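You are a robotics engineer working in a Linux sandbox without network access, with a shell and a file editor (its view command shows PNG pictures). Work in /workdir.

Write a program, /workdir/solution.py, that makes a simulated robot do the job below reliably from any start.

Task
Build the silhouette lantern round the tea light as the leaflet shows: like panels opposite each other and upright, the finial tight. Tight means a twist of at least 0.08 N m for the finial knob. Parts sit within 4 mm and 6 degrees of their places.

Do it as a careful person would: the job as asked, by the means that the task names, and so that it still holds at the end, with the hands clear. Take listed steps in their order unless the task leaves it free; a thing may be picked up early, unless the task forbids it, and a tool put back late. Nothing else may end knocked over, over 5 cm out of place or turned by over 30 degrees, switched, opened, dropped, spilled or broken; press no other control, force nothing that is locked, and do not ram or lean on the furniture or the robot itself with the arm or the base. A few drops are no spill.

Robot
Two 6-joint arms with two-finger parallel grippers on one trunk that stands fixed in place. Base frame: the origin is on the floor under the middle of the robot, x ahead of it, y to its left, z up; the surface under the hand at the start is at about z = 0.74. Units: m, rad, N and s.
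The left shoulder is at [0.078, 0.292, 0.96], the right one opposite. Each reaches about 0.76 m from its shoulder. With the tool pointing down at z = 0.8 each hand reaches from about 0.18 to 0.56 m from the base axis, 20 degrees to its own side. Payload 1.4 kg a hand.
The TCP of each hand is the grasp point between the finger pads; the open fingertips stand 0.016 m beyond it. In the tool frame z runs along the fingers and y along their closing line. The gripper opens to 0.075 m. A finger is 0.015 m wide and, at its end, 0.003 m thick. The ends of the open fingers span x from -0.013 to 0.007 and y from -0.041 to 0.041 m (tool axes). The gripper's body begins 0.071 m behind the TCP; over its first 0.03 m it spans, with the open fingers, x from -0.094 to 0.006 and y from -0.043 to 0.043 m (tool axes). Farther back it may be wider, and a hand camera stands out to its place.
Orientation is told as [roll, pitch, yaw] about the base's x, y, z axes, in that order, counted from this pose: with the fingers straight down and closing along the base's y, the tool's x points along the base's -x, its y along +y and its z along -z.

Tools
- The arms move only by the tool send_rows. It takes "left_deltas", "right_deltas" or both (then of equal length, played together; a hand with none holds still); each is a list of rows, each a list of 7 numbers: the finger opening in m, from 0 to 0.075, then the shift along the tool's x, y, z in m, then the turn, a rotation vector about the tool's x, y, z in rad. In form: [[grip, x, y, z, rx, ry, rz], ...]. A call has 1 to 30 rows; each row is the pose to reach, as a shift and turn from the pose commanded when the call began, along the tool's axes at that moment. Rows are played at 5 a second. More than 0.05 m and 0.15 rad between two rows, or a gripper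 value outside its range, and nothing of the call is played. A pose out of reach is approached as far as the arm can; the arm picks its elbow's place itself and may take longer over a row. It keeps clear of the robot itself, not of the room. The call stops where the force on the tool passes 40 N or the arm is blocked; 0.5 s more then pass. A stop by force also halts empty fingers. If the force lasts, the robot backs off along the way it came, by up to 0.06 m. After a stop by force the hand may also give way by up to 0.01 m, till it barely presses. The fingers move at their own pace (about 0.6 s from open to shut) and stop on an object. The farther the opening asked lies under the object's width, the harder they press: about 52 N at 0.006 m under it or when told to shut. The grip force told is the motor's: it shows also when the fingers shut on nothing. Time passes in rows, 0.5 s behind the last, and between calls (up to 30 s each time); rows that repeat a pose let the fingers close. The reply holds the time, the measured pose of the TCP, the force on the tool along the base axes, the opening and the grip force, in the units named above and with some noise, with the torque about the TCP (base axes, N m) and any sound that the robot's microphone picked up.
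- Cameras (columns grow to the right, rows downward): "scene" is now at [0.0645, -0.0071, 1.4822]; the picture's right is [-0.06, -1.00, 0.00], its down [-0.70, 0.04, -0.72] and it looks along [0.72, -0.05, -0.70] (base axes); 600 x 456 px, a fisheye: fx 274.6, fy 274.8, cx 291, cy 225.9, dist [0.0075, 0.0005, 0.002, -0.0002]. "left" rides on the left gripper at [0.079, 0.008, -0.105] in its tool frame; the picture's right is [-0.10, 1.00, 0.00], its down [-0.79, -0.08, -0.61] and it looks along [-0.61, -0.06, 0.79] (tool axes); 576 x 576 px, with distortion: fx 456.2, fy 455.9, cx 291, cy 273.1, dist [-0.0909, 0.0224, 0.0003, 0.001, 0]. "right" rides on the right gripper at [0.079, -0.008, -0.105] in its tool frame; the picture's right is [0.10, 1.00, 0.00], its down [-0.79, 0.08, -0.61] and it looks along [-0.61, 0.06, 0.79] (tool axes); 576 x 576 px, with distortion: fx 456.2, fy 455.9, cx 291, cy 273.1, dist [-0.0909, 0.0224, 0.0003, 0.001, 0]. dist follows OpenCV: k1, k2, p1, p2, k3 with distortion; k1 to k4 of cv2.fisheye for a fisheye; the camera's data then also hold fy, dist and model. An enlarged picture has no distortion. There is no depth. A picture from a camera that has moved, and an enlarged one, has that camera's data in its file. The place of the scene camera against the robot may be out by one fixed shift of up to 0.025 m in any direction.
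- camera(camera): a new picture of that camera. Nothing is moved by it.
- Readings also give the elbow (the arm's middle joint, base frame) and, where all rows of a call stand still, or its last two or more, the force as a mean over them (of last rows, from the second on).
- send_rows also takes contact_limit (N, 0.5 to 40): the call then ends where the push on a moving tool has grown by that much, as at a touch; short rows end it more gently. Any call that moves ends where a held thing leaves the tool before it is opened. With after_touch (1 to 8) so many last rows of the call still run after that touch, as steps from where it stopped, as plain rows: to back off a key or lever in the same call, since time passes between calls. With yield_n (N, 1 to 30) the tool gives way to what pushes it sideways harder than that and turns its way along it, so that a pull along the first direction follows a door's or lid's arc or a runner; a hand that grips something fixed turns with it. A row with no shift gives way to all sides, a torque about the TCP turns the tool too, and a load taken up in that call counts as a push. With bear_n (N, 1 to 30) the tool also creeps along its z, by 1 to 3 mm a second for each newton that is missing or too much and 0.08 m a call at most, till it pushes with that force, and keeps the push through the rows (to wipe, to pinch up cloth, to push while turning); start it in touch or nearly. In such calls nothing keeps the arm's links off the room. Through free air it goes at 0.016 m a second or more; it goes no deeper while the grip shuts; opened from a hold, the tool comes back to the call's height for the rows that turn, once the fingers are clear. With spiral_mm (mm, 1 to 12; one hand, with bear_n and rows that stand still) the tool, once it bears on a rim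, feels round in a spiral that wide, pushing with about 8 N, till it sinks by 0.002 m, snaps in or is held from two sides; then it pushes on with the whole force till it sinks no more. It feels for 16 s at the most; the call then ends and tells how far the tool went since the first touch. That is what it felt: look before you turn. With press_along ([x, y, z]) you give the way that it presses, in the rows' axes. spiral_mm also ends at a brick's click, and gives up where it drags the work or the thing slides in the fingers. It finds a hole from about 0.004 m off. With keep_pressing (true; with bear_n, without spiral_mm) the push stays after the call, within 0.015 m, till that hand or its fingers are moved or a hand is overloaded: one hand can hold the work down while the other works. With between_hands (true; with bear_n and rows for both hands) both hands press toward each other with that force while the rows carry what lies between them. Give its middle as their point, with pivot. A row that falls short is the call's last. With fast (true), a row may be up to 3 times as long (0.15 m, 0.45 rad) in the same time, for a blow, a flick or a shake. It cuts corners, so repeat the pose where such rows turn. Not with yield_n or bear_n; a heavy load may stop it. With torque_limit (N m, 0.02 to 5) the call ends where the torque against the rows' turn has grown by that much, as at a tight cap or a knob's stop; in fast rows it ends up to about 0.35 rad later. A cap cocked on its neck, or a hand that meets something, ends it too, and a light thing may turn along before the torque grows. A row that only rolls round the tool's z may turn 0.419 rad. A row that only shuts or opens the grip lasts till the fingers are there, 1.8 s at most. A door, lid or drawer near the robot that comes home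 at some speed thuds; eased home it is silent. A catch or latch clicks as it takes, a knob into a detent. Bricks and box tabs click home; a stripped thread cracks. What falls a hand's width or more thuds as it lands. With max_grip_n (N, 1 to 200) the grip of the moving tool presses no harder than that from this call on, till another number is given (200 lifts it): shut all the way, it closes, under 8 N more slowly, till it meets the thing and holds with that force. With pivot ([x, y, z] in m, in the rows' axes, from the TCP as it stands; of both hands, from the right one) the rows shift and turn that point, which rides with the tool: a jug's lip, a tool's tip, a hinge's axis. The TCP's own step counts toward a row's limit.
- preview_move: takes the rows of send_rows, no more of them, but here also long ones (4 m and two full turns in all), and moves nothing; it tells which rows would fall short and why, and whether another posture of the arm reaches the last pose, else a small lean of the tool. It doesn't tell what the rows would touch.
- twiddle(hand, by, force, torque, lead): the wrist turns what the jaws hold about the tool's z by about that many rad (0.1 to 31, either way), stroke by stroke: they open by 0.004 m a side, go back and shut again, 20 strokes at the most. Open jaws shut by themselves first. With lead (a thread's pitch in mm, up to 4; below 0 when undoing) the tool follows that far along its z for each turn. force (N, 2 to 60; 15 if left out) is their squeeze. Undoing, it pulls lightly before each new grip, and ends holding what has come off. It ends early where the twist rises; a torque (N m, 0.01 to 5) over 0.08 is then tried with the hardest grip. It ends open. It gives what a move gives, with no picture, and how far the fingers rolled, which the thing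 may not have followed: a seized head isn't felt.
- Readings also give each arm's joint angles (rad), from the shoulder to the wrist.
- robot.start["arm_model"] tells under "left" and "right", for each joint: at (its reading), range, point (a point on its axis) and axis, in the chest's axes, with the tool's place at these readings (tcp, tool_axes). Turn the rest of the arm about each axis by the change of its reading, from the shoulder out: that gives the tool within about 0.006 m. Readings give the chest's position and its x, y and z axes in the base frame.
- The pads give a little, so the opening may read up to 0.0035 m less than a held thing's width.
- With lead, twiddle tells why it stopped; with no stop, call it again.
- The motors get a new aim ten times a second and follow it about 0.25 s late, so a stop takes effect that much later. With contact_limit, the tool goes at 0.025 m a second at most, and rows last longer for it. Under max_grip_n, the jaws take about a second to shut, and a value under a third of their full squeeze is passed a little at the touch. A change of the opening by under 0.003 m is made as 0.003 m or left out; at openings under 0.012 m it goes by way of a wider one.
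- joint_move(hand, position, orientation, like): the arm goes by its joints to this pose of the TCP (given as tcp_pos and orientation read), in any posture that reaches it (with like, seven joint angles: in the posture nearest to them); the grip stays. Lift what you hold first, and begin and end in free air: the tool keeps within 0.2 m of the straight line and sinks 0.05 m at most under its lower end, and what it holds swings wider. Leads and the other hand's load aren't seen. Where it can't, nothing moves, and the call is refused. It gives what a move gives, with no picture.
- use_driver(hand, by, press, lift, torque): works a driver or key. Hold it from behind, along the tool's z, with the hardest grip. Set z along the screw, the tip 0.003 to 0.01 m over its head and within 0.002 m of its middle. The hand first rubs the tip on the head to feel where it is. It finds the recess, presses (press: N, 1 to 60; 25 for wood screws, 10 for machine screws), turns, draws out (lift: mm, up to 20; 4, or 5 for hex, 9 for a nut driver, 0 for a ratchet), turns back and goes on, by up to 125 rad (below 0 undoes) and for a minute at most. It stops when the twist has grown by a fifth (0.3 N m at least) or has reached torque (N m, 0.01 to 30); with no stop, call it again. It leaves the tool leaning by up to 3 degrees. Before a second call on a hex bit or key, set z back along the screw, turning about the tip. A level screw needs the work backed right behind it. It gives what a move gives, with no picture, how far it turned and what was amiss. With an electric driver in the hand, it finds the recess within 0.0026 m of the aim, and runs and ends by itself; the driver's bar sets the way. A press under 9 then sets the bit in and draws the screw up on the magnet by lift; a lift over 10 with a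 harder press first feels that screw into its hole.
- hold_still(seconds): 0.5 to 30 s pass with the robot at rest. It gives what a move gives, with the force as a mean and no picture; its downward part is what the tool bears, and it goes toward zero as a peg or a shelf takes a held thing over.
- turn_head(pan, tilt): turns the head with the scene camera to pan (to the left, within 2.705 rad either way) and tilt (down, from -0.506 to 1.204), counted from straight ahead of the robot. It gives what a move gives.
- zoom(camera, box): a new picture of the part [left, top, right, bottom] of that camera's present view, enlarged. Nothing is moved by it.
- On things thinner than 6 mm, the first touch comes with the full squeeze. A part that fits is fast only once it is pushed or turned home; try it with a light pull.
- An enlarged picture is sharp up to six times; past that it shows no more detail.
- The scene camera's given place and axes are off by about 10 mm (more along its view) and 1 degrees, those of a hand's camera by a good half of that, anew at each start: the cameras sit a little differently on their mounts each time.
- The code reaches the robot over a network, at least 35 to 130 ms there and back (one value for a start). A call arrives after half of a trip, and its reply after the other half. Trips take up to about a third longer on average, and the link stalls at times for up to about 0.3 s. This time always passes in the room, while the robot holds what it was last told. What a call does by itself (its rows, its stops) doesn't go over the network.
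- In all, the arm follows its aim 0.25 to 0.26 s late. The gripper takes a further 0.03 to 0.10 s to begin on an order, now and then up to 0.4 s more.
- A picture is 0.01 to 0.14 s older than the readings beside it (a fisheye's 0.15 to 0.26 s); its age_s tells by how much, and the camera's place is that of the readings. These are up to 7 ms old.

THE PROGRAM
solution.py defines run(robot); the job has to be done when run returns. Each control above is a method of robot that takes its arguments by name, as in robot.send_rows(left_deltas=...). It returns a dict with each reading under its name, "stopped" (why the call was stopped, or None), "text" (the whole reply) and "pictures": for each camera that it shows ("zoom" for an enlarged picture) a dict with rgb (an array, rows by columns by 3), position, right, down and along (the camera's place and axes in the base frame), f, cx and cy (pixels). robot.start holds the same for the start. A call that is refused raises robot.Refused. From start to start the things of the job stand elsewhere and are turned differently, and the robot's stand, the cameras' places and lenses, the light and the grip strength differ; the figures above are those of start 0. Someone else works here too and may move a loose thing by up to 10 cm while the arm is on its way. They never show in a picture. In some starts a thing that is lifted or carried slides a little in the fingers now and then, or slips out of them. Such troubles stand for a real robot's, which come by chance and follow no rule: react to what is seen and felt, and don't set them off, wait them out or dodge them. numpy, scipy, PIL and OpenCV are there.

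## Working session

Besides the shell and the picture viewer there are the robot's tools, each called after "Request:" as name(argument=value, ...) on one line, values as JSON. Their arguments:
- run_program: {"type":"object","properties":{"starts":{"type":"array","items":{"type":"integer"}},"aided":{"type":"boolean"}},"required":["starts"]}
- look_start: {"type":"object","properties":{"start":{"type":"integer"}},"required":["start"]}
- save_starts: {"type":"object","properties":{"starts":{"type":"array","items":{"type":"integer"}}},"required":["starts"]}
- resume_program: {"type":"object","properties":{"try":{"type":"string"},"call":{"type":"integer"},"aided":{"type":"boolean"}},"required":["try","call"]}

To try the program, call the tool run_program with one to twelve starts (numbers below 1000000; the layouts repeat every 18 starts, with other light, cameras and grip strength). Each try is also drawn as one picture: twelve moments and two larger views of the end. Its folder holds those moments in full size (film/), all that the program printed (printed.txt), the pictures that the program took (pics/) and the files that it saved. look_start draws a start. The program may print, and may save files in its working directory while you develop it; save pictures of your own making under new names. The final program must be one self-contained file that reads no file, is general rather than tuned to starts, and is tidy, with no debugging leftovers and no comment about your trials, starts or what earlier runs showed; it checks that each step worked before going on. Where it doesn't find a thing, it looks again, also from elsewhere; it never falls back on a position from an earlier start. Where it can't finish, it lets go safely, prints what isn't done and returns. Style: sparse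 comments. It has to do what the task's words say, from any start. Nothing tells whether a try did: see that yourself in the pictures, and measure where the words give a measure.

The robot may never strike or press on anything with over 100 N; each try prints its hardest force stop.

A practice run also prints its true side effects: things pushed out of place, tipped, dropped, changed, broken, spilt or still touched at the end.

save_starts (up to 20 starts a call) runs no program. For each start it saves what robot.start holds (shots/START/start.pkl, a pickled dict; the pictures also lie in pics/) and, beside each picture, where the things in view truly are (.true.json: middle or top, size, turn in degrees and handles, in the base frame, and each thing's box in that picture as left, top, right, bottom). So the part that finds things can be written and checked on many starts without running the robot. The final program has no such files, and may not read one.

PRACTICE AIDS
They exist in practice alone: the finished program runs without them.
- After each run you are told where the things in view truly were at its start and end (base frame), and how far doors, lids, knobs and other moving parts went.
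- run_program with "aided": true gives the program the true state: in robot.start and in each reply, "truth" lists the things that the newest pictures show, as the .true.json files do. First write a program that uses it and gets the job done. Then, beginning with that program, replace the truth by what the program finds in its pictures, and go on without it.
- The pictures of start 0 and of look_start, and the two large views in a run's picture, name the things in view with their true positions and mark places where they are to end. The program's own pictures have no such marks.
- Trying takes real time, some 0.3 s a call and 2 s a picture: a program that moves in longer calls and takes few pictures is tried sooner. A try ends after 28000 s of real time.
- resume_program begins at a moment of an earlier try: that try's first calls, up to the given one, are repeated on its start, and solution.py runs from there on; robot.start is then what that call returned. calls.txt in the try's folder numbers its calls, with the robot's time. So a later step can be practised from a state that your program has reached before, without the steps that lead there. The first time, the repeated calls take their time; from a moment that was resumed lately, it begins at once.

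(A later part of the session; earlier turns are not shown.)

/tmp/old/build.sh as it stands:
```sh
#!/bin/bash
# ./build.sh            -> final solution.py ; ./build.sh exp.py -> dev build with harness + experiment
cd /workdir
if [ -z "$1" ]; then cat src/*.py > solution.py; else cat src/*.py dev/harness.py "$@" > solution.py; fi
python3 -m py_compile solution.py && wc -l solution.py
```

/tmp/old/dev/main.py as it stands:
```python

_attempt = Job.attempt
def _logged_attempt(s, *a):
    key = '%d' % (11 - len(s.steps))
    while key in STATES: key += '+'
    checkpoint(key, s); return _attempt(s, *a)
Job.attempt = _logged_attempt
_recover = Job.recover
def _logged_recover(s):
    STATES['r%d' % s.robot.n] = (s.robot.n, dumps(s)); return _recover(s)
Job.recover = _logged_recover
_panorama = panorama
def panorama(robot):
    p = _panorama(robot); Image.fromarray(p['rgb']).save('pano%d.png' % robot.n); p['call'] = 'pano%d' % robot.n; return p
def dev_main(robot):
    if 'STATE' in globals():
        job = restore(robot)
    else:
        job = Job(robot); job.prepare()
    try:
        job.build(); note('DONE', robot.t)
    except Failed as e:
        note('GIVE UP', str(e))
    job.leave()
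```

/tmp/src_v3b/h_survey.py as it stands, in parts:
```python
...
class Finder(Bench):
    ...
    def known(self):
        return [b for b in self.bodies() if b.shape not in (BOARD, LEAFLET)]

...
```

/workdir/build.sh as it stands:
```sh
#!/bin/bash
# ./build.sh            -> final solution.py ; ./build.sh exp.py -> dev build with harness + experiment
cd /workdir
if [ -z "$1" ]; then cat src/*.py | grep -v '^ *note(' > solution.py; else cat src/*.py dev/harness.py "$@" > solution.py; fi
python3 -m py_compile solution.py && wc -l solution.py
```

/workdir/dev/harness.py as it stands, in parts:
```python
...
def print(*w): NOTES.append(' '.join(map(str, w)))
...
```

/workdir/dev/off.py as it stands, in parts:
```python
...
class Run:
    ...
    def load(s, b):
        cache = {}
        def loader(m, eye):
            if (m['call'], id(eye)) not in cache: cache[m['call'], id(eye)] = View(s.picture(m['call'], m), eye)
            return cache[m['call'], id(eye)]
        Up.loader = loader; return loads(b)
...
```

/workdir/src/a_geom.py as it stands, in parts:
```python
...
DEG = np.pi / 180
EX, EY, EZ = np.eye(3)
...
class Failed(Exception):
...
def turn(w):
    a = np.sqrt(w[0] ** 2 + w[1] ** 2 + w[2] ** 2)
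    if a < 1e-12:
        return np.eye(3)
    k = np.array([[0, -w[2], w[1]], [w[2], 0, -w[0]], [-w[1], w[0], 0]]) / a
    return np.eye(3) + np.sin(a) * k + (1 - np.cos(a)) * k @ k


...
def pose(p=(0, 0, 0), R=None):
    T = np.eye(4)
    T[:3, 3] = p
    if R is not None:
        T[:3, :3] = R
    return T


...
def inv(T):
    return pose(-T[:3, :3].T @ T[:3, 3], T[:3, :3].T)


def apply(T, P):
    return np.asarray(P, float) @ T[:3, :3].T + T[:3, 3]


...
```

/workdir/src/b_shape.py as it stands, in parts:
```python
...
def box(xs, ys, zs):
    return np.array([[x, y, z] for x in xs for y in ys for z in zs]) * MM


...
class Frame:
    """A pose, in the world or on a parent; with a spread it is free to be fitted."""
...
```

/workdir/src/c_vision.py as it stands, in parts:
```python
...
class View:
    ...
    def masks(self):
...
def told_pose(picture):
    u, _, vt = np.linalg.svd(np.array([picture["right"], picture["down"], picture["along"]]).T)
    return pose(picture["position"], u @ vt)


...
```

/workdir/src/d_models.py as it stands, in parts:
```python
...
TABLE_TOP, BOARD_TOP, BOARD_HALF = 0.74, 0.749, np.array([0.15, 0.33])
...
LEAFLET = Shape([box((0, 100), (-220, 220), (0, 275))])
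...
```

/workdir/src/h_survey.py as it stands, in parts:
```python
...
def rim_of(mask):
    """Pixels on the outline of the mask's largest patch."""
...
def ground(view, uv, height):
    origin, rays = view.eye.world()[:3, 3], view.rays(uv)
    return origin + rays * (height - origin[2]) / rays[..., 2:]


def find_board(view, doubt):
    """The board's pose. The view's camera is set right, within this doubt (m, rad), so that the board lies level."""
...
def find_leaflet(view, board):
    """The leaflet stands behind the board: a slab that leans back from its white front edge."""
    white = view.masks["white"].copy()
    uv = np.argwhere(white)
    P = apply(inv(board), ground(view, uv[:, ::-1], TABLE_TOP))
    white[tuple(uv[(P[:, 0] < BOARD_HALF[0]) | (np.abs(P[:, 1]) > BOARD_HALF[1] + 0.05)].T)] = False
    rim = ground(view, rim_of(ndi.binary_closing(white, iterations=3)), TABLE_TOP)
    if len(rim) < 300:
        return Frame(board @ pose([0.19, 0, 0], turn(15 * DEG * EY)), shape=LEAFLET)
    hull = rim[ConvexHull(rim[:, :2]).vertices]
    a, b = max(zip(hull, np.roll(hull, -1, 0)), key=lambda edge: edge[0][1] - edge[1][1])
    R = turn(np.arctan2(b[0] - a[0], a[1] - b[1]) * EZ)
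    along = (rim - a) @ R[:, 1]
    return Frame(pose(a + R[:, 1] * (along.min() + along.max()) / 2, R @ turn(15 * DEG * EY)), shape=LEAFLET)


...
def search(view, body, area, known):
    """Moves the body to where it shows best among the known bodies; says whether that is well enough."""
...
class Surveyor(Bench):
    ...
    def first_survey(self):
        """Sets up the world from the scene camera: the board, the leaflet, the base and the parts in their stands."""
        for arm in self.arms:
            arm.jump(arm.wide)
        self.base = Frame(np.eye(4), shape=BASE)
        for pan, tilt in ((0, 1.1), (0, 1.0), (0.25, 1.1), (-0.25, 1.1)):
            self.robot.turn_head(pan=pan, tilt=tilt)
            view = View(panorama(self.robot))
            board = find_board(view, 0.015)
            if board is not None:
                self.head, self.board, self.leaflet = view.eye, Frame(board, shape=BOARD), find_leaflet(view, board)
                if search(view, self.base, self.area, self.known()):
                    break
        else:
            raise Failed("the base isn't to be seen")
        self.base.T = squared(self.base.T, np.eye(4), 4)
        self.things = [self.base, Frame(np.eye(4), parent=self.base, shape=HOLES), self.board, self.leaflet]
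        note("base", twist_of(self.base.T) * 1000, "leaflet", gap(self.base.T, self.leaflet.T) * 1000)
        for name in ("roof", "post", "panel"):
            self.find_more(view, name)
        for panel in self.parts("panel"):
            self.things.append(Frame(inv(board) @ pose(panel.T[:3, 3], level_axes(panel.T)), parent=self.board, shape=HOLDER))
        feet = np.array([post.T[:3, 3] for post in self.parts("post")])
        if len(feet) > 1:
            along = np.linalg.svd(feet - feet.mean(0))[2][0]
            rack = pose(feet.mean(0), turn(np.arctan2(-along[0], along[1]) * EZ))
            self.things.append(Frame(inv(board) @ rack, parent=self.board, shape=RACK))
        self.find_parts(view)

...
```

```bash
cd /workdir && cat src/i_fit.py src/j_run.py; cat dev/harness.py dev/main.py dev/drop.py
```

```text
# ---------------------------------------------------------------- fitting the parts

class Fitter(Handler):
    def bring(self, arm, place, points):
        """Carries the load to a pose over its place and measures it there; after vain tries, from another side."""
        part = arm.load
        self.go(arm, place @ inv(part.T))
        self.watch(arm, apply(place, points), self.watches)
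        self.watches.append(arm.twin.q)
        self.see(arm)

    def see(self, arm, free=None):
        self.look(corners_of(arm.load), free, arm.load)
        if arm.load.support < 0.4:
            raise Failed("the %s isn't seen in the hand" % arm.load.name)

    def line_up(self, arm, place, point, tolerance, tries=3):
        """Holds the load at a pose, till a point of it is seen within tolerance of where it belongs."""
        for _ in range(tries):
            arm.reach(place @ inv(arm.load.T), tolerance, apply(arm.load.T, point), 5)
            self.see(arm)
            miss = apply(arm.load.world(), point) - apply(place, point)
            note("line up", miss * 1000, gap(place, arm.load.world())[3:] * 1000, arm.load.support)
            if np.abs(miss * [1, 1, 0.5]).max() < tolerance:
                return
        if np.linalg.norm(miss) > 0.01:
            arm.rise(0.03)
            raise Failed("the %s doesn't get over its place" % arm.load.name)

    def lift(self, arm, place, height):
        arm.rise(height - gap(place, arm.load.world())[2])

    def inspect(self, arm, points, free, good, held=None):
        """Looks, if need be from several sides, till what is seen passes a test."""
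        tried, expected = [], {body: body.T for body in free}
        for _ in range(3):
            for body in free:
                body.T = expected[body]
            if tried:
                self.watch(arm, points, 5 * tried)
            tried.append(arm.twin.q)
            self.look(points, free, held)
            if good():
                return True
        return False

    def confirm(self, arm, part, place, spread):
        def sits():
            miss = gap(place, part.T)
            note("confirm", part.name, part.support, miss * 1000)
            return part.support > 0.4 and np.linalg.norm(miss[:3]) < 3.5 * MM and np.linalg.norm(miss[3:]) < 5 * DEG

        part.T = place
        part.fitted = self.inspect(arm, corners_of(part), {part: spread}, sits)
        if part.fitted or part.support > 0.6:
            part.T, part.seat = inv(self.base.T) @ part.T, inv(self.base.T) @ place
            part.parent, part.doubtful = self.base, False
        if not part.fitted:
            raise Failed("the %s doesn't sit in its place" % part.name)

    def verify(self, arm, free):
        """Makes sure that these parts are still in the lantern; one that isn't has to be found and fitted anew."""
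        points = np.vstack([corners_of(part) for part in free])
        if not self.inspect(arm, points, free, lambda: min(part.support for part in free) > 0.42):
            lost = min(free, key=lambda part: part.support)
            lost.fitted, self.things = False, [b for b in self.things if lost not in b.chain()]
            raise Failed("the %s isn't seen in its place" % lost.name)

    def stir(self, arm, place, radius, force):
        """Feels round with the load while it bears down, so that it can drop into a place that is just beside it."""
        ring = [nudged(place, [radius * np.cos(a), radius * np.sin(a), 0]) for a in np.arange(13) * np.pi / 6]
        arm.press([P @ inv(arm.load.T) for P in ring + [place]], arm.load.T[:3, 3], -force * EZ)

    def fit_light(self, light):
        arm, seat = self.take(light, light_uses(self.base.T))
        self.bring(arm, nudged(seat, 0.03 * EZ), lathe([(19, 0), (19, 18)], 6))

        def seated():
            self.see(arm)
            miss = gap(seat, light.world())
            note("light down", miss * 1000)
            return miss[2] < 4.2 * MM and np.linalg.norm(miss[:2]) < 2.5 * MM

        for radius in (2, 3, 4, 3):
            self.line_up(arm, nudged(seat, 0.011 * EZ), ANY, 1.2 * MM)
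            arm.push(nudged(seat, -MM * EZ), 5, ANY, -EZ, ANY)
            if not seated():
                self.stir(arm, nudged(seat, 2 * MM * EZ), radius * MM, 0.5)
                if not seated():
                    self.lift(arm, seat, 0.012)
                    continue
            self.release(arm)
            return self.confirm(arm, light, seat, [2, 2, 2, 40, 40, 0.1])
        raise Failed("the tea light doesn't go into the ring")

    def fit_post(self, post, corner):
        """Sets a corner of the tilted post into the socket's corner, and rights it from there."""
        arm, (socket, way) = self.take(post, post_uses(self.base.T, corner))
        low, ahead = 5.7 * MM * way, socket[:3, :3] @ unit(way)

        def offset():
            """How far the low corner stands beyond its place, towards the two walls and up (mm)."""
            self.see(arm)
            P = inv(socket) @ post.world()
            note(caller(), (apply(P, low) - low) * (way + EZ) * 1000, turn_of(P) * 1000, post.support)
            return (apply(P, low) - low) * (way + EZ) / MM

        def push(aim, tilt, rows, force, start):
            arm.push(nudged(post_pose(socket, way, 0, 0, tilt), socket[:3, :3] @ (aim * (way + EZ)) * MM), rows, low, force, start)

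        sink, weight = 3, 2
        for _ in range(6):
            self.bring(arm, post_pose(socket, way, 3.5, 40), box((-6, 6), (-6, 6), (-40, -20, 0, 30)))
            self.line_up(arm, post_pose(socket, way, 3.5, 5), low, 2 * MM)
            aim, force = np.array([0.5, 0.5, -sink]), -1.2 * EZ
            push(aim - [4, 4, 0], POST_TILT, 4, force, ANY)
            for last in (False, False, True):
                for side in (0.6, -0.6, 0):
                    force, start = 2 * unit(ahead + side * np.cross(EZ, ahead)) - 0.5 * EZ, force
                    push(aim, POST_TILT, 3, force, start)
                beyond = offset()
                inside = beyond[2] < -3.3
                short, aim[2] = (beyond[:2] < -0.95) & ~inside, min(aim[2], beyond[2])
                if last or beyond[:2].max() > 2.5 or not short.any() and beyond[2] < -1.5:
                    break
                aim += [*(2 * short), -1.5 * (not short.any())]
            if beyond[:2].max() < 2.5 and (inside or beyond[:2].min() > -2.5):
                force, start = 1.2 * ahead - weight * EZ, force
                push(aim - 2 * EZ, 0, 10, force, start)
                push(-21 * EZ, 0, 6, -2.5 * EZ, force)
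                if offset()[2] < -16:
                    self.release(arm)
                    return self.confirm(arm, post, nudged(socket, -0.02 * EZ), [0.5, 0.5, 2, 30, 30, 0.2])
                weight = min(weight + 1.5, 5)
            else:
                sink = np.clip(sink + (1.5 if beyond[:2].max() > 2.5 else -1), 1, 7)
            self.lift(arm, socket, 0.025)
        raise Failed("the post doesn't go into its socket")

    def fit_panel(self, panel, side):
        """Hooks the tilted panel's low corner into the first post's groove, levels it, swings its other edge
        into the second groove and lets it down."""
        arm, slot = self.take(panel, panel_uses(self.base.T, side))
        posts = [b for b in self.things if b.shape is POST]
        posts = [min(posts, key=lambda p: np.linalg.norm(p.world()[:3, 3] - apply(slot, s * SOCKET * EX))) for s in (-1, 1)]
        first, back = -32.5 * MM * EX, -0.8 * slot[:3, 0]
        loose = {post: [0.3, 0.3, 0.1, 30, 30, 0.2] for post in posts}

        def offsets():
            """How far each edge stands from the middle of its post's top, along the panel and across it (mm),
            and whether that is in its groove."""
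            self.see(arm, loose)
            tops = np.array([apply(inv(panel.world()) @ post.world(), 108 * MM * EZ) for post in posts]) / MM
            note(caller(), apply(inv(slot) @ panel.world(), first) * 1000, "tops", *tops[:, :2], np.array([b.support for b in [panel] + posts]))
            along, across = np.abs(tops[:, 0]) - 32.5, tops[:, 1]
            return along, across, (along > 1) & (along < 5) & (np.abs(across) < np.where(along < 4.4, 3, 1.6))

        def hook():
            self.line_up(arm, panel_pose(slot, -26, 0, 93, 12), first, 1.5 * MM)
            arm.carry(panel_pose(slot, -26, 0, 81, 12))
            arm.push(panel_pose(slot, -33, 0, 81, 12), 4, first, back, ANY)
            for _ in range(4):
                along, across, inside = offsets()
                if inside[0] and along[0] < 4.5:
                    return True
                if along[0] < 4.5 or abs(across[0]) > 5:
                    return False
                arm.push(panel_pose(slot, -33.5, 6 * np.sign(across[0]), 81, 12), 7, first, back)
                arm.push(panel_pose(slot, -35, 0, 81, 12), 5, first, back)

        def centred(z):
            """With one edge in its groove, wipes the other over its post's face till the post drops onto it."""
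            for _ in range(5):
                along, across, inside = offsets()
                if inside.all():
                    return True
                free = inside.argmin()
                if not inside.any() or along[free] < 4.5 or abs(across[free]) > 6:
                    return False
                side = 1 if free else -1
                x = np.clip(-0.5 * side - 0.5 * (apply(inv(slot), panel.world()[:3, 3])[0] / MM + 0.5 * side), -1.5, 1.5)
                level = panel_pose(slot, x - 32.5, 0, z)
                for swing in (4.5 * DEG * side * np.sign(across[free]), 0):
                    arm.slide(swung(level, apply(level, side * first), swing * EZ) @ inv(panel.T), 1.5 * MM)

        def lower():
            arm.push(panel_pose(slot, -36, 0, 78), 10, first, back)
            for x, z in ((-33, 76), (-32.5, 45)):
                arm.carry(panel_pose(slot, x, 0, z))
                if not centred(z):
                    return False
            arm.carry(panel_pose(slot, -32.5, 0, 0))
            self.see(arm, loose)
            return gap(slot, panel.world())[2] < 6 * MM

        for _ in range(6):
            self.bring(arm, panel_pose(slot, -26.5, 0, 102, 12), box((-32, 0, 32), (0,), (-20, 0, 30)))
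            if hook() and lower():
                self.release(arm)
                return self.confirm(arm, panel, slot, [0.03, 1, 2, 30, 10, 10])
            self.lift(arm, slot, 0.102)
            self.verify(arm, loose)
        raise Failed("the panel doesn't go into its grooves")

    def fit_roof(self, roof):
        arm, seat = self.take(roof, roof_uses(self.base.T))
        self.bring(arm, nudged(seat, 0.025 * EZ), box((-46, 46), (-46, 46), (0, 8)))
        for radius in (2, 4, 5, 5):
            self.line_up(arm, nudged(seat, 0.012 * EZ), ANY, 1.2 * MM)
            arm.push(nudged(seat, -MM * EZ), 5, ANY, -1.5 * EZ, ANY)
            self.stir(arm, nudged(seat, -MM * EZ), radius * MM, 2)
            self.see(arm)
            miss = gap(seat, roof.world())
            note("roof round", miss * 1000)
            if miss[2] + 0.05 * np.abs(miss[3:5]).sum() < 3 * MM:
                self.release(arm)
                return self.confirm(arm, roof, seat, [2, 2, 2, 30, 30, 30])
        raise Failed("the roof doesn't go over the posts")

    def start_finial(self, finial, roof):
        """Sets the finial on the stud and gives it a first turn."""
        arm, top = self.take(finial, finial_uses(roof.world() @ pose(STUD_TOP * EZ)))
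        loose = {roof: [2, 2, 0.5, 5, 5, 30]}

        def at(height, angle):
            return pose(apply(roof.world(), (STUD_TOP + height * MM) * EZ), top[:3, :3] @ turn(angle * EZ))

        def clear():
            return min(finial.support, roof.support) > 0.55

        def seated():
            miss = apply(inv(roof.world()), finial.world()[:3, 3]) - STUD_TOP * EZ
            note(caller(), miss * 1000, twist_of(roof.T) * 1000, finial.support, roof.support)
            return np.linalg.norm(miss[:2]) < 1.1 * MM and miss[2] < -0.4 * MM

        def stroke(start, end, force):
            arm.press([at(-1.5, a) @ inv(finial.T) for a in np.linspace(start, end, 13)[1:]], finial.T[:3, 3], -force * EZ)

        def caught():
            """Once turned, the finial may hold the roof: it is only lifted again where it is plainly off the stud."""
            with suppress(Failed):
                stroke(0.7, -0.7, 2)
                if self.inspect(arm, corners_of(finial), loose, clear, finial) and not seated():
                    stroke(-0.7, 0.9, 0)
                    return False
            return True

        for _ in range(8):
            self.bring(arm, at(15, 0.7), lathe([(11, -20), (11, 0), (13, 15)], 6))
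            if not self.inspect(arm, corners_of(finial), loose, clear, finial):
                self.verify(arm, loose)
                raise Failed("the finial isn't seen over the roof")
            self.line_up(arm, at(3.5, 0.7), ANY, 0.7 * MM)
            arm.push(at(-3, 0.7), 4, ANY, -EZ, ANY)
            if self.inspect(arm, corners_of(finial), loose, clear, finial) and seated() and caught():
                if arm.load:
                    self.release(arm)
                finial.seat, finial.parent, finial.doubtful = pose(STUD_TOP * EZ), roof, False
                finial.T = nudged(finial.seat, -1.2 * MM * EZ)
                return
            self.lift(arm, at(0, 0), 0.015)
        raise Failed("the finial doesn't go on the stud")

    def stroke_range(self, room, hold, middle):
        """The angles between which the hand can turn round the finial with ease."""
        def easy(angle):
            q = room.arm.joints(hold(angle), margin=0.1)
            return q is not None and q[2] > 0.65 and room.clearance(q, KINDS["finial"].wide) > 0.02

        ends = [middle, middle]
        for k, step in enumerate((0.1, -0.1)):
            while abs(ends[k] - middle) < 1.45 and easy(middle) and easy(ends[k] + step):
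                ends[k] += step
        return ends

    def plan_strokes(self, finial, roof):
        """The arm, the grip and the middle angle that allow long strokes with little lean."""
        options = []
        for arm in self.arms:
            room = Room(arm, [b for b in self.things if b not in (finial, roof)])
            bearing = np.arctan2(*(finial.world()[:3, 3] - arm.points[0])[1::-1])
            for cost, grip in finial.kind.holds:
                def hold(angle, height=0):
                    return pose(finial.world()[:3, 3] + height * EZ, turn(angle * EZ)) @ grip

                for middle in bearing + np.array([0, -0.4, 0.4]):
                    ends = self.stroke_range(room, hold, middle)
                    trouble = room.trouble(hold(middle, 0.04), finial.kind.wide) + 0.1 * abs(middle - bearing)
                    options.append((cost + trouble + 2 * (ends[1] - ends[0]), arm, grip, middle, ends))
        return min(options, key=lambda option: option[0])[1:]

    def fit_finial(self, finial):
< truncated lines 295-324 >
...ece in np.array_split(np.linspace(*ends, 25)[1:], 6 if depth > 5.5 else 1):
                arm.press([axis(a, self.base.T) @ inv(held) for a in piece], held[:3, 3], -EZ)
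                angle = piece[-1]
                twists.append(arm.reply[arm.name + "_moment"][2])
                if depth > 5.5 and min(twists[-2:]) > np.median(arm.idle_twists or 0.12) + 0.11:
                    note("tight", np.array(twists), np.median(arm.idle_twists or 0.12))
                    return self.leave_finial(arm, finial, roof, free)
            note("stroke", arm.width, np.array(twists))
            if depth < 5.5:
                arm.idle_twists.append(twists[-1])
            force = min(force + 5 * (depth > 6.8), 40)
            arm.relax()
            arm.set_grip(finial.kind.wide)
        raise Failed("the finial doesn't get tight")

    def leave_finial(self, arm, finial, roof, free):
        """The posts have play in their sockets: stands the lantern straight before letting go."""
        def askew(shift, angle):
            miss = gap(roof.world(), self.base.T @ roof.seat) * [1, 1, 0, 0, 0, 1]
            note("straighten", miss * 1000)
            return miss * (np.linalg.norm(miss[:2]) > shift * MM or abs(miss[5]) > angle * DEG)

        arm.relax()
        for _ in range(3):
            self.look(corners_of(roof), free)
            miss = askew(1.5, 1.5)
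            if not miss.any():
                break
            arm.slide(nudged(swung(arm.hand.T, roof.world()[:3, 3], miss[3:]), miss[:3]))
        arm.relax()
        arm.set_grip(finial.kind.wide)
        arm.rise(0.035)
        self.verify(arm, free)
        if askew(3.3, 5).any():
            raise Failed("the lantern doesn't stand straight")
        finial.fitted = True


# ---------------------------------------------------------------- the job

class Step:
    def __init__(self, name, fit, *place, figure=None):
        self.name, self.fit, self.place, self.figure = name, fit, place, figure
        self.part, self.failures = None, 0

    def __str__(self):
        return "%s %s" % (self.figure, self.name) if self.figure else self.name


class Job(Fitter):
    def __init__(self, robot):
        super().__init__(robot)
        self.steps = [Step("tea light", self.fit_light),
                      *(Step("post", self.fit_post, corner) for corner in CORNERS),
                      *(Step("panel", self.fit_panel, side, figure="fir") for side in (EX, -EX)),
                      *(Step("panel", self.fit_panel, side, figure="butterfly") for side in (EY, -EY)),
                      Step("roof", self.fit_roof), Step("finial", self.fit_finial)]

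    def pending(self):
        return [step for step in self.steps if step.part is None or not step.part.fitted]

    def prepare(self):
        self.first_survey()
        for arm in self.arms:
            self.park(arm)
            if not arm.calibrate():
                self.travel(arm, arm.wide)
                if not arm.calibrate():
                    raise Failed("the %s hand's camera doesn't show its fingers" % arm.name)
        for arm in self.arms:
            self.tune(arm)
            note("tuned", len(arm.sightings), arm.lash, arm.errors * 1000)
        self.trunk.T = pose(np.mean([arm.errors[6:9] for arm in self.arms], 0))

    def attempt(self, step):
        """Fits the part in the hand, else one that has fallen, as long as there is hope for that, else the next in line."""
        def order(part):
            x, y, _ = part.world()[:3, 3] - self.base.T[:3, 3]
            return part.parent is None, part.stands == (step.failures < 6), -y if step.name == "post" else -x

        for arm in self.arms:
            if arm.load and (arm.load.name != step.name or step.failures in (4, 8)):
                self.set_down(arm)
        part = min(self.loose(step.name, step.figure), key=order)
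        step.fit(part, *step.place)
        step.part, self.picks, self.watches = part, [], []

    def recover(self):
        for arm in self.arms:
            self.get_clear(arm)
        self.survey()

    def build(self):
        troubled = False
        while self.pending():
            step = self.pending()[0]
            try:
                if troubled:
                    self.recover()
                self.attempt(step)
                troubled = False
            except (Failed, self.robot.Refused) as trouble:
                note("TROUBLE", str(trouble))
                troubled, step.failures = True, step.failures + 1
                if step.failures == 12:
                    raise

    def leave(self):
        """Sets down what the hands hold and takes them away from the work."""
        for arm in self.arms:
            for action in (self.get_clear, self.set_down) * bool(arm.load) + (self.get_clear, self.park):
                try:
                    action(arm)
                except (Failed, self.robot.Refused) as trouble:
                    print("The %s arm: %s." % (arm.name, trouble))


def run(robot):
    job = Job(robot)
    try:
        job.prepare()
        job.build()
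    except (Failed, robot.Refused) as trouble:
        print("Stopped: %s. Not fitted: %s." % (trouble, ", ".join(map(str, job.pending()))))
    job.leave()


# ================= development harness
import pickle, io, time, base64, zlib, traceback, copy
from PIL import Image, ImageDraw
np.set_printoptions(suppress=True, linewidth=220, precision=2)
LOG = []
FITS = []
class Rec:
    def __init__(s, robot):
        s._r = robot; s.start = robot.start; s.Refused = robot.Refused; s.n = 0; s.truth = robot.start.get('truth'); s.truths = []; s.t = 0
        LOG.append(('start', {}, strip(robot.start)))
    def __getattr__(s, name):
        fn = getattr(s._r, name)
        def call(**k):
            r = fn(**k); s.n += 1
            s.t = r.get('time', s.t)
            if r.get('pictures') and 'truth' in r: s.truth = r['truth']; s.truths.append(s.truth)
            for p in r.get('pictures', {}).values(): p['call'] = s.n
            LOG.append((name, k, strip(r)))
            odd = [l for l in r.get('text', '').split('\n') if name not in ('zoom', 'camera') and not l.startswith(('time', 'left_', 'right_', 'chest', 'head pan', 'left joints', 'right joints'))]
            if odd or r.get('stopped'): print('   [call %d %s] %s | %s' % (s.n, name, r.get('stopped'), ' / '.join(odd)[:400]))
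            return r
        return call
def strip(r):
    r = {k: v for k, v in r.items() if k != 'truth'}
    r['pictures'] = {n: {k: v for k, v in p.items() if k != 'rgb'} for n, p in r.get('pictures', {}).items()}
    return r
class Pk(pickle.Pickler):
    def persistent_id(s, o):
        if isinstance(o, type) and globals().get(o.__name__) is o and o.__module__ == Frame.__module__: return ('g', o.__name__)
        if isinstance(o, Rec): return ('robot',)
        if isinstance(o, np.ndarray) and o.ndim == 3 and o.dtype == np.uint8: return ('img', o.shape)
        if isinstance(o, Shape):
            for n, v in globals().items():
                if v is o: return ('g', n)
            if getattr(o, 'made', None): return ('made',) + o.made
        if isinstance(o, View): return ('view', o.meta, o.eye)
class Up(pickle.Unpickler):
    robot = None; loader = None
    def persistent_load(s, p):
        if p[0] == 'g': return globals()[p[1]]
        if p[0] == 'robot': return Up.robot
        if p[0] == 'img': return np.zeros(p[1], np.uint8)
        if p[0] == 'made': return globals()[p[1]](*p[2])
        if p[0] == 'view': return Up.loader(p[1], p[2]) if Up.loader else None
def dumps(o):
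    b = io.BytesIO(); Pk(b).dump(o); return b.getvalue()
def loads(b): return Up(io.BytesIO(b)).load()
def tagged(name):
    fn = globals()[name]
    def make(*a):
        sh = fn(*a); sh.made = (name, a); return sh
    globals()[name] = make
tagged('gripper_shape'); tagged('finger_shape')
_vi = View.__init__
def _view_init(s, picture, eye=None):
    _vi(s, picture, eye); s.meta = {k: v for k, v in picture.items() if k != 'rgb'}
View.__init__ = _view_init
_fit = fit
def sname(b):
    return next((n for n, v in globals().items() if v is b.shape), getattr(b.shape, 'made', ('?',))[0])
def fit(views, bodies, reach, pairs, **k):
    k['pairs'] = pairs
    for b in bodies: b.shares = {}
    if not str(views[0].meta.get('call')).startswith('pano'): FITS.append(dumps((views, bodies, reach, k)))
    return _fit(views, bodies, reach, **k)
def overlay(view, matches, gamma=.6, scale=1):
    im = Image.fromarray((255 * (view.rgb / 255) ** gamma).astype(np.uint8))
    if scale != 1: im = im.resize((int(im.width * scale), int(im.height * scale)), Image.BICUBIC)
    d = ImageDraw.Draw(im)
    for v, body, E, found, normal, weight, span, noise in matches:
        if v is view:
            uv = v.pixels(apply(body.world(), E[:, :3])); ok = (abs(((uv - found) * normal).sum(1)) < 1.5 * noise) & (weight > .3)
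            for (x, y), o in zip((uv + .5) * scale, ok): d.rectangle([x - .5, y - .5, x + .5, y + .5], fill=(0, 255, 255) if o else (255, 0, 0))
    return np.array(im)
STATES = {}
def checkpoint(name, job):
    STATES[name] = (job.robot.n, dumps(job)); print('## checkpoint', name, 'call', job.robot.n, 't', job.robot.t)
def run(robot):
    rec = Rec(robot); Up.robot = REC[0] = rec; t = time.process_time()
    try:
        dev_main(rec)
    except Exception:
        print(traceback.format_exc())
    finally:
        print('calls', rec.n, 'cpu', round(time.process_time() - t), 'fits', len(FITS))
        open('notes.txt', 'w').write('\n'.join(NOTES) + '\n'); import builtins; builtins.print(NOTES[-2:][0][-300:])
        pickle.dump(dict(log=LOG, fits=FITS, states=STATES, follows=FOLLOWS), open('log.pkl', 'wb'))

def truth_pose(t, lift):
    return pose(np.array(t['centre']) - [0, 0, lift], turn(t['yaw'] * DEG * EZ))
def from_truth(job):
    tr = {}
    for t in job.robot.truth: tr.setdefault(t['name'], []).append(t)
    c = np.mean([t['centre'] for t in tr['corner post']], 0) * [1, 1, 0] + [-.055, -.1995, .775] if 'lantern base' not in tr else np.array(tr['lantern base'][0]['centre']) + [0, 0, .01]; z = c - [0, 0, .026]
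    job.base = Frame(pose(c), shape=BASE)
    job.posts = [Part('post', pose(z + [.055, .132 + .045 * k, 0])) for k in range(4)]
    at = [(.083, -.15), (-.007, -.25), (.083, -.25), (-.007, -.15)]; Q = turn(90 * DEG * EZ)
    job.panels = [Part('panel', pose(z + [x, y, 0], Q)) for x, y in at]
    job.holders = [Frame(pose(z + [x, y, 0], Q), shape=HOLDER) for x, y in at]
    job.rack = Frame(pose(z + [.055, .1995, 0]), shape=RACK)
    job.roof = Part('roof', truth_pose(tr['lantern roof'][0], .027))
    job.light = Part('tea light', truth_pose(tr['battery tea light'][0], .017))
    job.finial = Part('finial', truth_pose(tr['finial knob'][0], .015))
    job.leaflet = Frame(pose(z + [.17, 0, -.009], turn(15 * DEG * EY)), shape=Shape([box((0, 100), (-260, 260), (0, 275))]))
    job.board = Frame(pose(z), shape=BOARD); job.light.T = pose(job.light.T[:3, 3]); job.finial.T = pose(job.finial.T[:3, 3])
    job.things = [job.base, Frame(job.base.T, shape=HOLES), job.board, job.rack, job.leaflet, job.roof, job.light, job.finial] + job.posts + job.panels + job.holders
def true_of(robot, name, near):
    return min(((t['centre'], t['yaw'], t['tilt']) for t in robot.truth if t['name'] == name), key=lambda t: np.linalg.norm(t[0] - near), default=None)

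REC = [None]
NOTES = []
def print(*w): NOTES.append(' '.join(map(str, w)))
def note(*w):
    print('%4d' % REC[0].n, 'f%d' % len(FITS), *[round(float(x), 4 if abs(x) < .08 else 2) if isinstance(x, (float, np.floating)) else np.round(x, 1) if isinstance(x, np.ndarray) and np.abs(x).max() > 1 else x for x in w])

def caller():
    import sys
    return sys._getframe(2).f_code.co_name

def restore(robot):
    n, b = pickle.loads(zlib.decompress(base64.b64decode(STATE))); robot.n = n
    return loads(b)
FOLLOWS = []
_follow = Arm.follow
def _logged_follow(s, path, loads=None):
    before = s.q, s.motors, s.sag, s.drag; done = _follow(s, path, loads)
    FOLLOWS.append((REC[0].n, s.name, loads is not None, np.array(path), *before, s.aim, s.q, s.motors, s.load is not None)); return done
Arm.follow = _logged_follow

_attempt = Job.attempt
def _logged_attempt(s, *a):
    key = '%d' % (s.steps.index(a[0]))
    while key in STATES: key += '+'
    checkpoint(key, s); return _attempt(s, *a)
Job.attempt = _logged_attempt
_recover = Job.recover
def _logged_recover(s):
    STATES['r%d' % s.robot.n] = (s.robot.n, dumps(s)); return _recover(s)
Job.recover = _logged_recover
_panorama = panorama
def panorama(robot):
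    p = _panorama(robot); Image.fromarray(p['rgb']).save('pano%d.png' % robot.n); p['call'] = 'pano%d' % robot.n; return p
def dev_main(robot):
    if 'STATE' in globals():
        job = restore(robot)
    else:
        job = Job(robot); job.prepare()
    try:
        job.build(); note('DONE', robot.t)
    except Stop:
        note('STOP')
    except Failed as e:
        note('GIVE UP', str(e))
    job.leave()
class Stop(Exception): pass
_build_attempt = Job.attempt
def _stopping_attempt(s, *a):
    if s.steps.index(a[0]) >= globals().get('STOP', 99): raise Stop()
    return _build_attempt(s, *a)
Job.attempt = _stopping_attempt

# dev only: makes the fingers let go in the middle of a call, as a slip would. DROP rows: [step, nth play with load, share]
DROP = []
_play = Arm.play
CUR = [0]
_drop_attempt = Job.attempt
def _attempt_noting_step(s, step):
    CUR[0] = s.steps.index(step)
    if not DROP and globals().get('RANDOM') and not STATES.get('drops'):
        rng = np.random.default_rng(); STATES['drops'] = (0, b'')
        for group in RANDOM: DROP.append([int(rng.choice(group)), int(rng.random() < .65), rng.uniform(.15, .95)])
        note('DROPS', DROP)
    return _drop_attempt(s, step)
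Job.attempt = _attempt_noting_step
def _dropping_play(s, aims, rest=1, **options):
    if DROP and s.load and len(aims) > 1 and DROP[0][0] == CUR[0]:
        DROP[0][1] -= 1
        if DROP[0][1] < 0:
            _, _, share = DROP.pop(0); r = s.robot; send = r.__getattr__('send_rows'); width = s.load.kind.width
            def fake(**k):
                key = s.name + '_deltas'; rows = [list(x) for x in k[key]]; n = min(int(share * len(rows)), len(rows) - 1)
                rows = rows[:n + 3]
                for x in rows[n:]: x[0] = width + 0.008
                TRUE[:] = [(s, s.command @ twist(np.array(rows[-1][1:])), s.motors), (s.twin, s.twin.command, s.twin.aim)]
                del r.send_rows; send(**{key: rows}); note('DROPPED', s.load.name, n, len(k[key]))
                send(**{key: [[width + 0.008] + [0] * 6] * 3})
                return dict(send(**{key: [[0] * 7] * 8}), stopped='the held thing left the tool')
            r.send_rows = fake
    try: return _play(s, aims, rest, **options)
    finally:
        for a, command, aim in TRUE: a.command, a.aim = command, a.inverse(command, a.motors)
        TRUE.clear()
TRUE = []
Arm.play = _dropping_play
```

```bash
cd /workdir && sed -n 288,328p src/i_fit.py; awk 'length>120' src/*.py | wc -l; awk 'length>132' src/*.py | grep -v "note(" | wc -l; python3 -m pyflakes --version 2>&1 | head -1
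```

```text
                for middle in bearing + np.array([0, -0.4, 0.4]):
                    ends = self.stroke_range(room, hold, middle)
                    trouble = room.trouble(hold(middle, 0.04), finial.kind.wide) + 0.1 * abs(middle - bearing)
                    options.append((cost + trouble + 2 * (ends[1] - ends[0]), arm, grip, middle, ends))
        return min(options, key=lambda option: option[0])[1:]

    def fit_finial(self, finial):
        """Screws the finial down in strokes, till the fingers slip on it at a twist well above the one asked."""
        roof, = self.parts("roof")
        if finial.parent is not roof:
            self.start_finial(finial, roof)
        arm, grip, angle, ends = self.plan_strokes(finial, roof)
        free = {roof: [2, 2, 0.5, 5, 5, 30], finial: [0.3, 0.3, 0.6, 1, 1, 0.1]}

        def axis(a, centre=None):
            x, y, z = finial.world()[:3, 3]
            return pose([x, y, z] if centre is None else [*centre[:2, 3], z], turn(a * EZ))

        self.set_errand(arm, [axis(a) @ grip for a in np.linspace(*ends, 5)])
        arm.set_grip(finial.kind.wide)
        self.go(arm, nudged(axis(angle) @ grip, 0.035 * EZ))
        self.watch(arm, np.r_[corners_of(finial), corners_of(roof)])
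        self.verify(arm, free)
        arm.reach(nudged(axis(angle) @ grip, 0.035 * EZ), 2.5 * MM)
        arm.slide(axis(angle) @ grip)
        room = Room(arm, [b for b in self.things if b not in (finial, roof)], arm.twin)
        ends = self.stroke_range(room, lambda a: axis(a) @ grip, angle)
        note("ends", arm.name, np.round(np.arcsin(grip[0, 2]) / DEG), angle, *ends)
        force = 26
        for _ in range(int(60 / max(ends[0] - ends[1], 0.8))):
            arm.follow(arm.path([axis(a) @ grip for a in np.linspace(angle, ends[0], 18)[1:]]))
            self.verify(arm, free)
            note("regrip", gap(arm.hand.T, axis(ends[0]) @ grip)[:3] * 1000, (finial.T[:3, 3] - STUD_TOP * EZ) * 1000, twist_of(roof.T) * 1000, finial.support, roof.support)
            arm.reach(axis(ends[0]) @ grip, 1.8 * MM)
            arm.set_grip(0, max_grip_n=force)
            held, depth, twists = inv(arm.hand.T) @ axis(ends[0]), (STUD_TOP - finial.T[2, 3]) / MM, [0, 0]
            for piece in np.array_split(np.linspace(*ends, 25)[1:], 6 if depth > 5.5 else 1):
                arm.press([axis(a, self.base.T) @ inv(held) for a in piece], held[:3, 3], -EZ)
                angle = piece[-1]
                twists.append(arm.reply[arm.name + "_moment"][2])
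                if depth > 5.5 and min(twists[-2:]) > np.median(arm.idle_twists or 0.12) + 0.11:
33
4
python3.13: No module named pyflakes
```

```bash
cd /workdir && cat dev/t16.py | head -40; grep -h " base \[" runs/*/notes.txt | grep leaflet | sed 's/.*leaflet//' | awk '{gsub(/[\[\]]/,""); print}' | python3 -c "
import sys,numpy as np
a=np.array([[float(x) for x in l.split()] for l in sys.stdin if len(l.split())==6]);print(len(a));print(a.min(0),a.max(0)); print(np.sort(a[:,2]).round(0)[[0,1,2,-3,-2,-1]])"
```

```text
# search_fallen on the panoramas in which it was used
from dev.off import *
import dev.off as o, re
np.set_printoptions(precision=0,suppress=True)
ims=[]
for pat in sys.argv[1:]:
    r=Run(pat); L=open(r.dir+'/notes.txt').read().split('\n'); last=None; seen=set()
    for l in L:
        m=re.match(r'## checkpoint (\S+)',l)
        if m: last=m[1]
        m=re.match(r' *(\d+) f\d+ tumbled (\w+( light)?) (.*)',l)
        if m and os.path.exists('%s/pano%s.png'%(r.dir,m[1])) and last.rstrip('+') not in seen:
            seen.add(last.rstrip('+')); job=r.load(r.states[last][1])
            rgb=np.array(Image.open('%s/pano%s.png'%(r.dir,m[1])).convert('RGB'))
            lens=[e[2]['pictures']['scene'] for e in r.log if e[0]=='camera' and 'scene' in e[2]['pictures']][-1]
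            P=apply(inv(told_pose(lens)),box((150,720),(-540,540),(750,))); low=(P[:,:2]/P[:,2:]).min(0)
            view=View(dict(lens,rgb=rgb,f=1250.,cx=-low[0]*1250,cy=-low[1]*1250),job.head)
            decoys=[]
            for k in range(2):
                out=[]; o.note=lambda *w: out.append(w); part=Part(m[2],np.eye(4),False,True)
                ok=search_fallen(view,part,job.area,job.known()+decoys); decoys.append(part)
                print(pat[-3:],m[1],m[2],ok,out and '%.2f'%out[0][2],(corners_of(part).mean(0)-job.base.T[:3,3])*1000,'| old',m[4][:5] if k==0 else '',(np.array(m[4].split('[')[1].split(']')[0].split(),float)-job.base.T[:3,3]*1000) if k==0 else '')
            mk=colour_odds(view,part.shape,job.known())>.5; x=rgb.copy(); x[mk]=(255,0,255); ims.append(x[::2,::2])
mont(ims[:9],'/tmp/a.png',3,None)
30
[ 144.5 -127.9  -35.1  -15.1  261.  -160.7] [182.  104.7 -35.1  23.6 261.8 134.2]
[-35. -35. -35. -35. -35. -35.]
```

```bash
cd /workdir && cat dev/off.py | head -70; cat dev/t14.py; cat dev/resume.py dev/fresh.py; df -h /workdir | tail -1; nproc
```

```text
import glob, sys, json, os
sys.path.insert(0, '/workdir')
for _f in sorted(glob.glob('/workdir/src/*.py')) + ['/workdir/dev/harness.py']: exec(compile(open(_f).read(), _f, 'exec'))
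from mont import mont
from builtins import print
class Run:
    def __init__(s, pat):
        s.dir = sorted(glob.glob('/workdir/runs/' + pat + '*'))[-1]
        s.__dict__.update(pickle.load(open(s.dir + '/log.pkl', 'rb')))
        s.pics = [(json.load(open(f)), f[:-5] + '.png') for f in sorted(glob.glob(s.dir + '/pics/*zoom.json'), key=lambda f: int(os.path.basename(f).split('_')[0]))]
        metas = [e[2]['pictures']['zoom'] for e in s.log if e[0] == 'zoom']
        s.file = {m['call']: p[1] for m, p in zip(metas[::-1], s.pics[::-1])}; s.meta = {m['call']: m for m in metas}
    def picture(s, call, m=None): return dict(m or s.meta[call], rgb=np.array(Image.open(s.file.get(call) or '%s/%s.png' % (s.dir, call)).convert('RGB')))
    def load(s, b):
        cache = {}
        def loader(m, eye):
            if (m['call'], id(eye)) not in cache: cache[m['call'], id(eye)] = View(s.picture(m['call'], m), eye)
            return cache[m['call'], id(eye)]
        Up.loader = loader; return loads(b)
    def refit(s, i, **o):
        views, bodies, reach, k = s.load(s.fits[i]); m = _fit(views, bodies, reach, **k)
        return views, bodies, m
    def show(s, idx, out='/tmp/a.png', cols=3, size=None, **o):
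        ims = []
        for i in idx:
            views, bodies, m = s.refit(i); ims += [overlay(v, m, **o) for v in views]
            print(i, [v.meta['call'] for v in views], [(sname(b), round(b.support, 2)) for b in bodies if b.shares])
        mont(ims, out, cols, size)
def job_at(r, call):
    k = max((v[0], n) for n, v in r.states.items() if v[0] <= call)[1]; job = r.load(r.states[k][1]); n0 = r.states[k][0]
    off = len(r.log) - 1 - int([l for l in open(r.dir + '/notes.txt') if l.startswith('calls')][0].split()[1])
    for e in r.log[n0 + off:call + off + 1]:
        if 'left_tcp_pos' in e[2]:
            for a in job.arms: a.note(e[2])
    return job
rawfit = _fit
def note(*w): pass
from dev.off import *
import re, multiprocessing as mp
np.set_printoptions(precision=1,suppress=True,linewidth=200)
def cases(pat):
    r=Run(pat)
    return [(pat,int(m[1])-2,m[2]) for l in open(r.dir+'/notes.txt') for m in [re.search(r" f(\d+) examined (%s.*)"%os.environ.get("KIND",""),l)] if m]
RUNS={}
def one(c):
    pat,i,old=c; r=RUNS.setdefault(pat,None) or Run(pat); RUNS[pat]=r
    views,bodies,reach,k=r.load(r.fits[i]); part=k['pairs'][0][1]
    job=Finder.__new__(Finder); job.things=[b for b in bodies if b.shape is not TRUNK and not getattr(b.shape,'made',None)]
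    job.base=next(b for b in bodies if b.shape is BASE); job.bodies=lambda: bodies
    job.board=next(b for b in r.load(r.states['0'][1]).things if b.shape is BOARD)
    for v in views: v.eye.spread=None
    part.spread=None
    job.two_views=lambda p: views
    out=[]; globals()['note']=lambda *w: out.append(w)
    import dev.off as o; o.note=lambda *w: out.append(w)
    ok=job.examine(part,[b for b in job.things if b in job.known() and b is not part])
    w=[x for x in out if x[0]=='examined'][0]
    return '%s f%d %s %s mid %s axis %s | old %s'%(pat[-2:],i,ok,w[2],(corners_of(part).mean(0)-job.base.T[:3,3])*1000,part.T[:3,2]*10,re.sub(r'np.float64| +',' ',old)[:34])
if __name__=='__main__':
    C=[c for p in sys.argv[2:] for c in cases(p)]; C=C[eval('np.s_[%s]'%sys.argv[1])]
    with mp.Pool(2) as P:
        for s in P.imap(one,C): print(s,flush=True)
import sys,pickle,glob,base64,zlib,os
d=sorted(glob.glob('/workdir/runs/'+sys.argv[1]+'*'))[-1]
S=pickle.load(open(d+'/log.pkl','rb'))['states']
if len(sys.argv)<4: print({k:v[0] for k,v in S.items()}); sys.exit()
open('/tmp/state.py','w').write('STATE = %r\n'%base64.b64encode(zlib.compress(pickle.dumps(S[sys.argv[2]]))))
os.system('/workdir/build.sh /tmp/state.py '+' '.join(sys.argv[3:])); print(os.path.basename(d),'call',S[sys.argv[2]][0])

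_restore = restore
def restore(robot):
    job = _restore(robot); a, b = job.arms; a.twin, b.twin = b, a
    for s in job.steps: s.failures = 0
    job.recover(); return job
/dev/vda        252G   16G   66G  20% /
2
```

```bash
cd /workdir && cat > dev/t20.py <<'E'
from dev.off import *
import re, multiprocessing as mp
def one(d):
    try:
        log=pickle.load(open(d+'/log.pkl','rb'))['log']
    except Exception: return None
    ps=sorted(glob.glob(d+'/pano*.png'),key=lambda f:int(re.findall(r'pano(\d+)',f)[0]))
    if not ps or int(re.findall(r'pano(\d+)',ps[0])[0])>14: return None
    rgb=np.array(Image.open(ps[0]).convert('RGB'))
    lens=[e[2]['pictures']['scene'] for e in log if e[0]=='camera' and 'scene' in e[2]['pictures']][0]
    P=apply(inv(told_pose(lens)),box((150,720),(-540,540),(750,))); low=(P[:,:2]/P[:,2:]).min(0)
    view=View(dict(lens,rgb=rgb,f=1250.,cx=-low[0]*1250,cy=-low[1]*1250))
    board=find_board(view,0.015)
    if board is None: return d[-14:],None
    white = view.masks["white"].copy(); uv = np.argwhere(white)
    P = apply(inv(board), ground(view, uv[:, ::-1], TABLE_TOP))
    white[tuple(uv[(P[:, 0] < BOARD_HALF[0]) | (np.abs(P[:, 1]) > BOARD_HALF[1] + 0.05)].T)] = False
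    return d[-14:],len(rim_of(ndi.binary_closing(white, iterations=3)))
if __name__=='__main__':
    with mp.Pool(2) as P: R=[r for r in P.map(one,sorted(glob.glob('/workdir/runs/*'))) if r]
    print(len(R),sorted(R,key=lambda r:r[1] or 0)[:6])
E
OMP_NUM_THREADS=1 PYTHONPATH=/workdir timeout 560 python3 dev/t20.py
```

```text
117 [('s/028_start106', 1062), ('ns/021_start48', 1128), ('ns/029_start84', 1252), ('ns/023_start56', 1260), ('ns/029_start88', 1340), ('ns/022_start52', 1370)]
```

```bash
cd /workdir && cat > /tmp/e.py <<'E'
from dev.ed import *
p='src/h_survey.py'
sub(p,'''        return Frame(board @ pose([0.19, 0, 0], turn(15 * DEG * EY)), shape=LEAFLET)
''','''        return None
''')
sub(p,'''                if search(view, self.base, self.area, self.known()):
                    break
        else:
            raise Failed("the base isn't to be seen")''','''                if self.leaflet and search(view, self.base, self.area, self.known()):
                    break
        else:
            raise Failed("the board, the leaflet or the base isn't to be seen")''')
E
PYTHONPATH=/workdir python3 /tmp/e.py; grep -n "" src/*.py | grep -v "note(" | awk -F: '{l=$0; sub(/^[^:]*:[0-9]*:/,"",l); if (length(l)>120) print $1":"$2": "l}'
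```

```text
src/a_geom.py:99:     return max((T @ pose(R=turn(2 * np.pi * k / turns * EZ)) for k in range(turns)), key=lambda P: P[:3, 0] @ like[:3, 0])
src/c_vision.py:119:         score = edge_score(view, uv[pick] + shift + grid[:, None], normal[pick], tint[pick], 1 + (step > 1) + (step > 3))
src/d_models.py:118:     ROOF: ("rosy", np.r_[box((-44, 0, 44), (-44, 0, 44), (3,)), box((-25, 25), (-25, 25), (18,)), lathe([(11, 34), (11, 46)], 6)], 1),
src/d_models.py:124:            "butterfly": [(0, 48), (11, 62), (26, 65), (26, 56), (17, 46), (8, 41), (17, 34), (22, 26), (18, 18), (9, 17), (0, 34)]}
src/g_parts.py:72:     "panel": Kind(PANEL, 4, 2, grips([55, 64], (0, 10, 20, 25, 30, 35, 40, 45), range(-14, 15, 7)), 2.4, 34, 45, [3, 3, 0.3, 20, 2, 10],
src/g_parts.py:74:     "roof": Kind(ROOF, 1, 4, grips([33], yaws=range(0, 90, 15)), 28, 45, 45, [4, 4, 1, 5, 5, 30], [3, 3, 3, 30, 30, 30]),
src/g_parts.py:85:     """stands: it was found upright on the board or in its stand; lying: it is to be taken, or is held, from the side."""
src/g_parts.py:130:     return [([post_pose(socket, way, 3.5, 40), post_pose(socket, way, 3.5, 5), nudged(socket, -0.02 * EZ)], (socket, way))
src/h_bench.py:182:             if self.measure([view], {arm.hand: spread}, wider * reach, [body]) > support and body.shares[view][0] > hits:
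src/h_bench.py:199:                 sure += [view for view, arm in shots.items() if view not in sure and self.locate(arm, view, body, 0.008)]
src/h_bench.py:226:             if np.abs(gap(held.world(), found)[:3]).max() < 2 * MM or score < seek(views, held, bodies, held.world()[None])[1] - 0.02:
src/h_bench.py:240:         for guess, ways, wanted in ((slid, SLIPS[0], True), (strayed, STRAYS, hits < 0.6 * count), (slid, SLIPS[1], held.support < 0.6)):
src/h_survey.py:98:     return (np.abs(on[..., :2]) < BOARD_HALF + 0.12).all(-1) & ((behind[..., 0] < -0.01) | (np.abs(behind[..., 1]) > 0.24))
src/h_survey.py:109:             share = share * colour_share(view, masks[look[0]], look, spots[:, :, None] + apply(rest.T, look[1]) @ turn(yaw * EZ).T)
src/h_survey.py:215:             self.things.append(Frame(inv(board) @ pose(panel.T[:3, 3], level_axes(panel.T)), parent=self.board, shape=HOLDER))
src/h_tumble.py:9:         shown = shown & (view.masks["black"] | ~covered(view, [Frame(b.T, shape=PLINTH) for b in known if b.shape is BASE]))
src/h_tumble.py:28:         odds = np.minimum(height, 0) / 0.01 - (x[:, 2] - BOARD_TOP) / 0.25 - (x[:, 3] / 0.025) ** 2 + 0.08 * R[:, 2, 2] ** 3
src/h_tumble.py:43:     centres += rays / rays[:, 2:] * (rng.random((count, 1)) ** 2 * 0.14 - 0.015) + rng.normal(size=(count, 3)) * size.max() / 6
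src/h_tumble.py:91:             signs.append(figure_of(views, part, bodies) if part.shape is PANEL else (tenon_sign(views, part, bodies), None))
src/h_tumble.py:155:         """The shift along the line of sight that lays a part on the board or the table, unless it is well above them."""
src/h_tumble.py:180:                 if part.doubtful and not self.examine(part, [b for b in self.things if b in self.known() and b is not part]):
src/i_carry.py:10:         lines = [span(2.6 * s, step) if s > 2 * step else [0] for s, step in zip(spread * MM, (0.0012,) * 3 + (0.014,) * 3)]
src/i_carry.py:168:                     cost += room.troubles([H, hover], kind.wide) + 5 * np.mean(hits < (np.inf if part.shape.black else 1)) ** 2
src/i_carry.py:206:             P[:3, 3] = apply(self.board.T, [x, y, -(corners @ P[2, :3]).min()]) - P[:3, :3] @ corners.mean(0) * [1, 1, 0]
src/i_carry.py:216:                     best = min(best, (cost + room.troubles([T, nudged(T, 0.05 * EZ)], part.kind.free), P), key=lambda b: b[0])
src/i_fit.py:111:             arm.push(nudged(post_pose(socket, way, 0, 0, tilt), socket[:3, :3] @ (aim * (way + EZ)) * MM), rows, low, force, start)
src/i_fit.py:147:         posts = [min(posts, key=lambda p: np.linalg.norm(p.world()[:3, 3] - apply(slot, s * SOCKET * EX))) for s in (-1, 1)]
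src/i_fit.py:183:                 x = np.clip(-0.5 * side - 0.5 * (apply(inv(slot), panel.world()[:3, 3])[0] / MM + 0.5 * side), -1.5, 1.5)
src/i_fit.py:239:             arm.press([at(-1.5, a) @ inv(finial.T) for a in np.linspace(start, end, 13)[1:]], finial.T[:3, 3], -force * EZ)
src/j_run.py:40:         """Fits the part in the hand, else one that has fallen, as long as there is hope for that, else the next in line."""
```

```bash
cd /workdir && ./build.sh dev/main.py
```

```text
2661 solution.py
```

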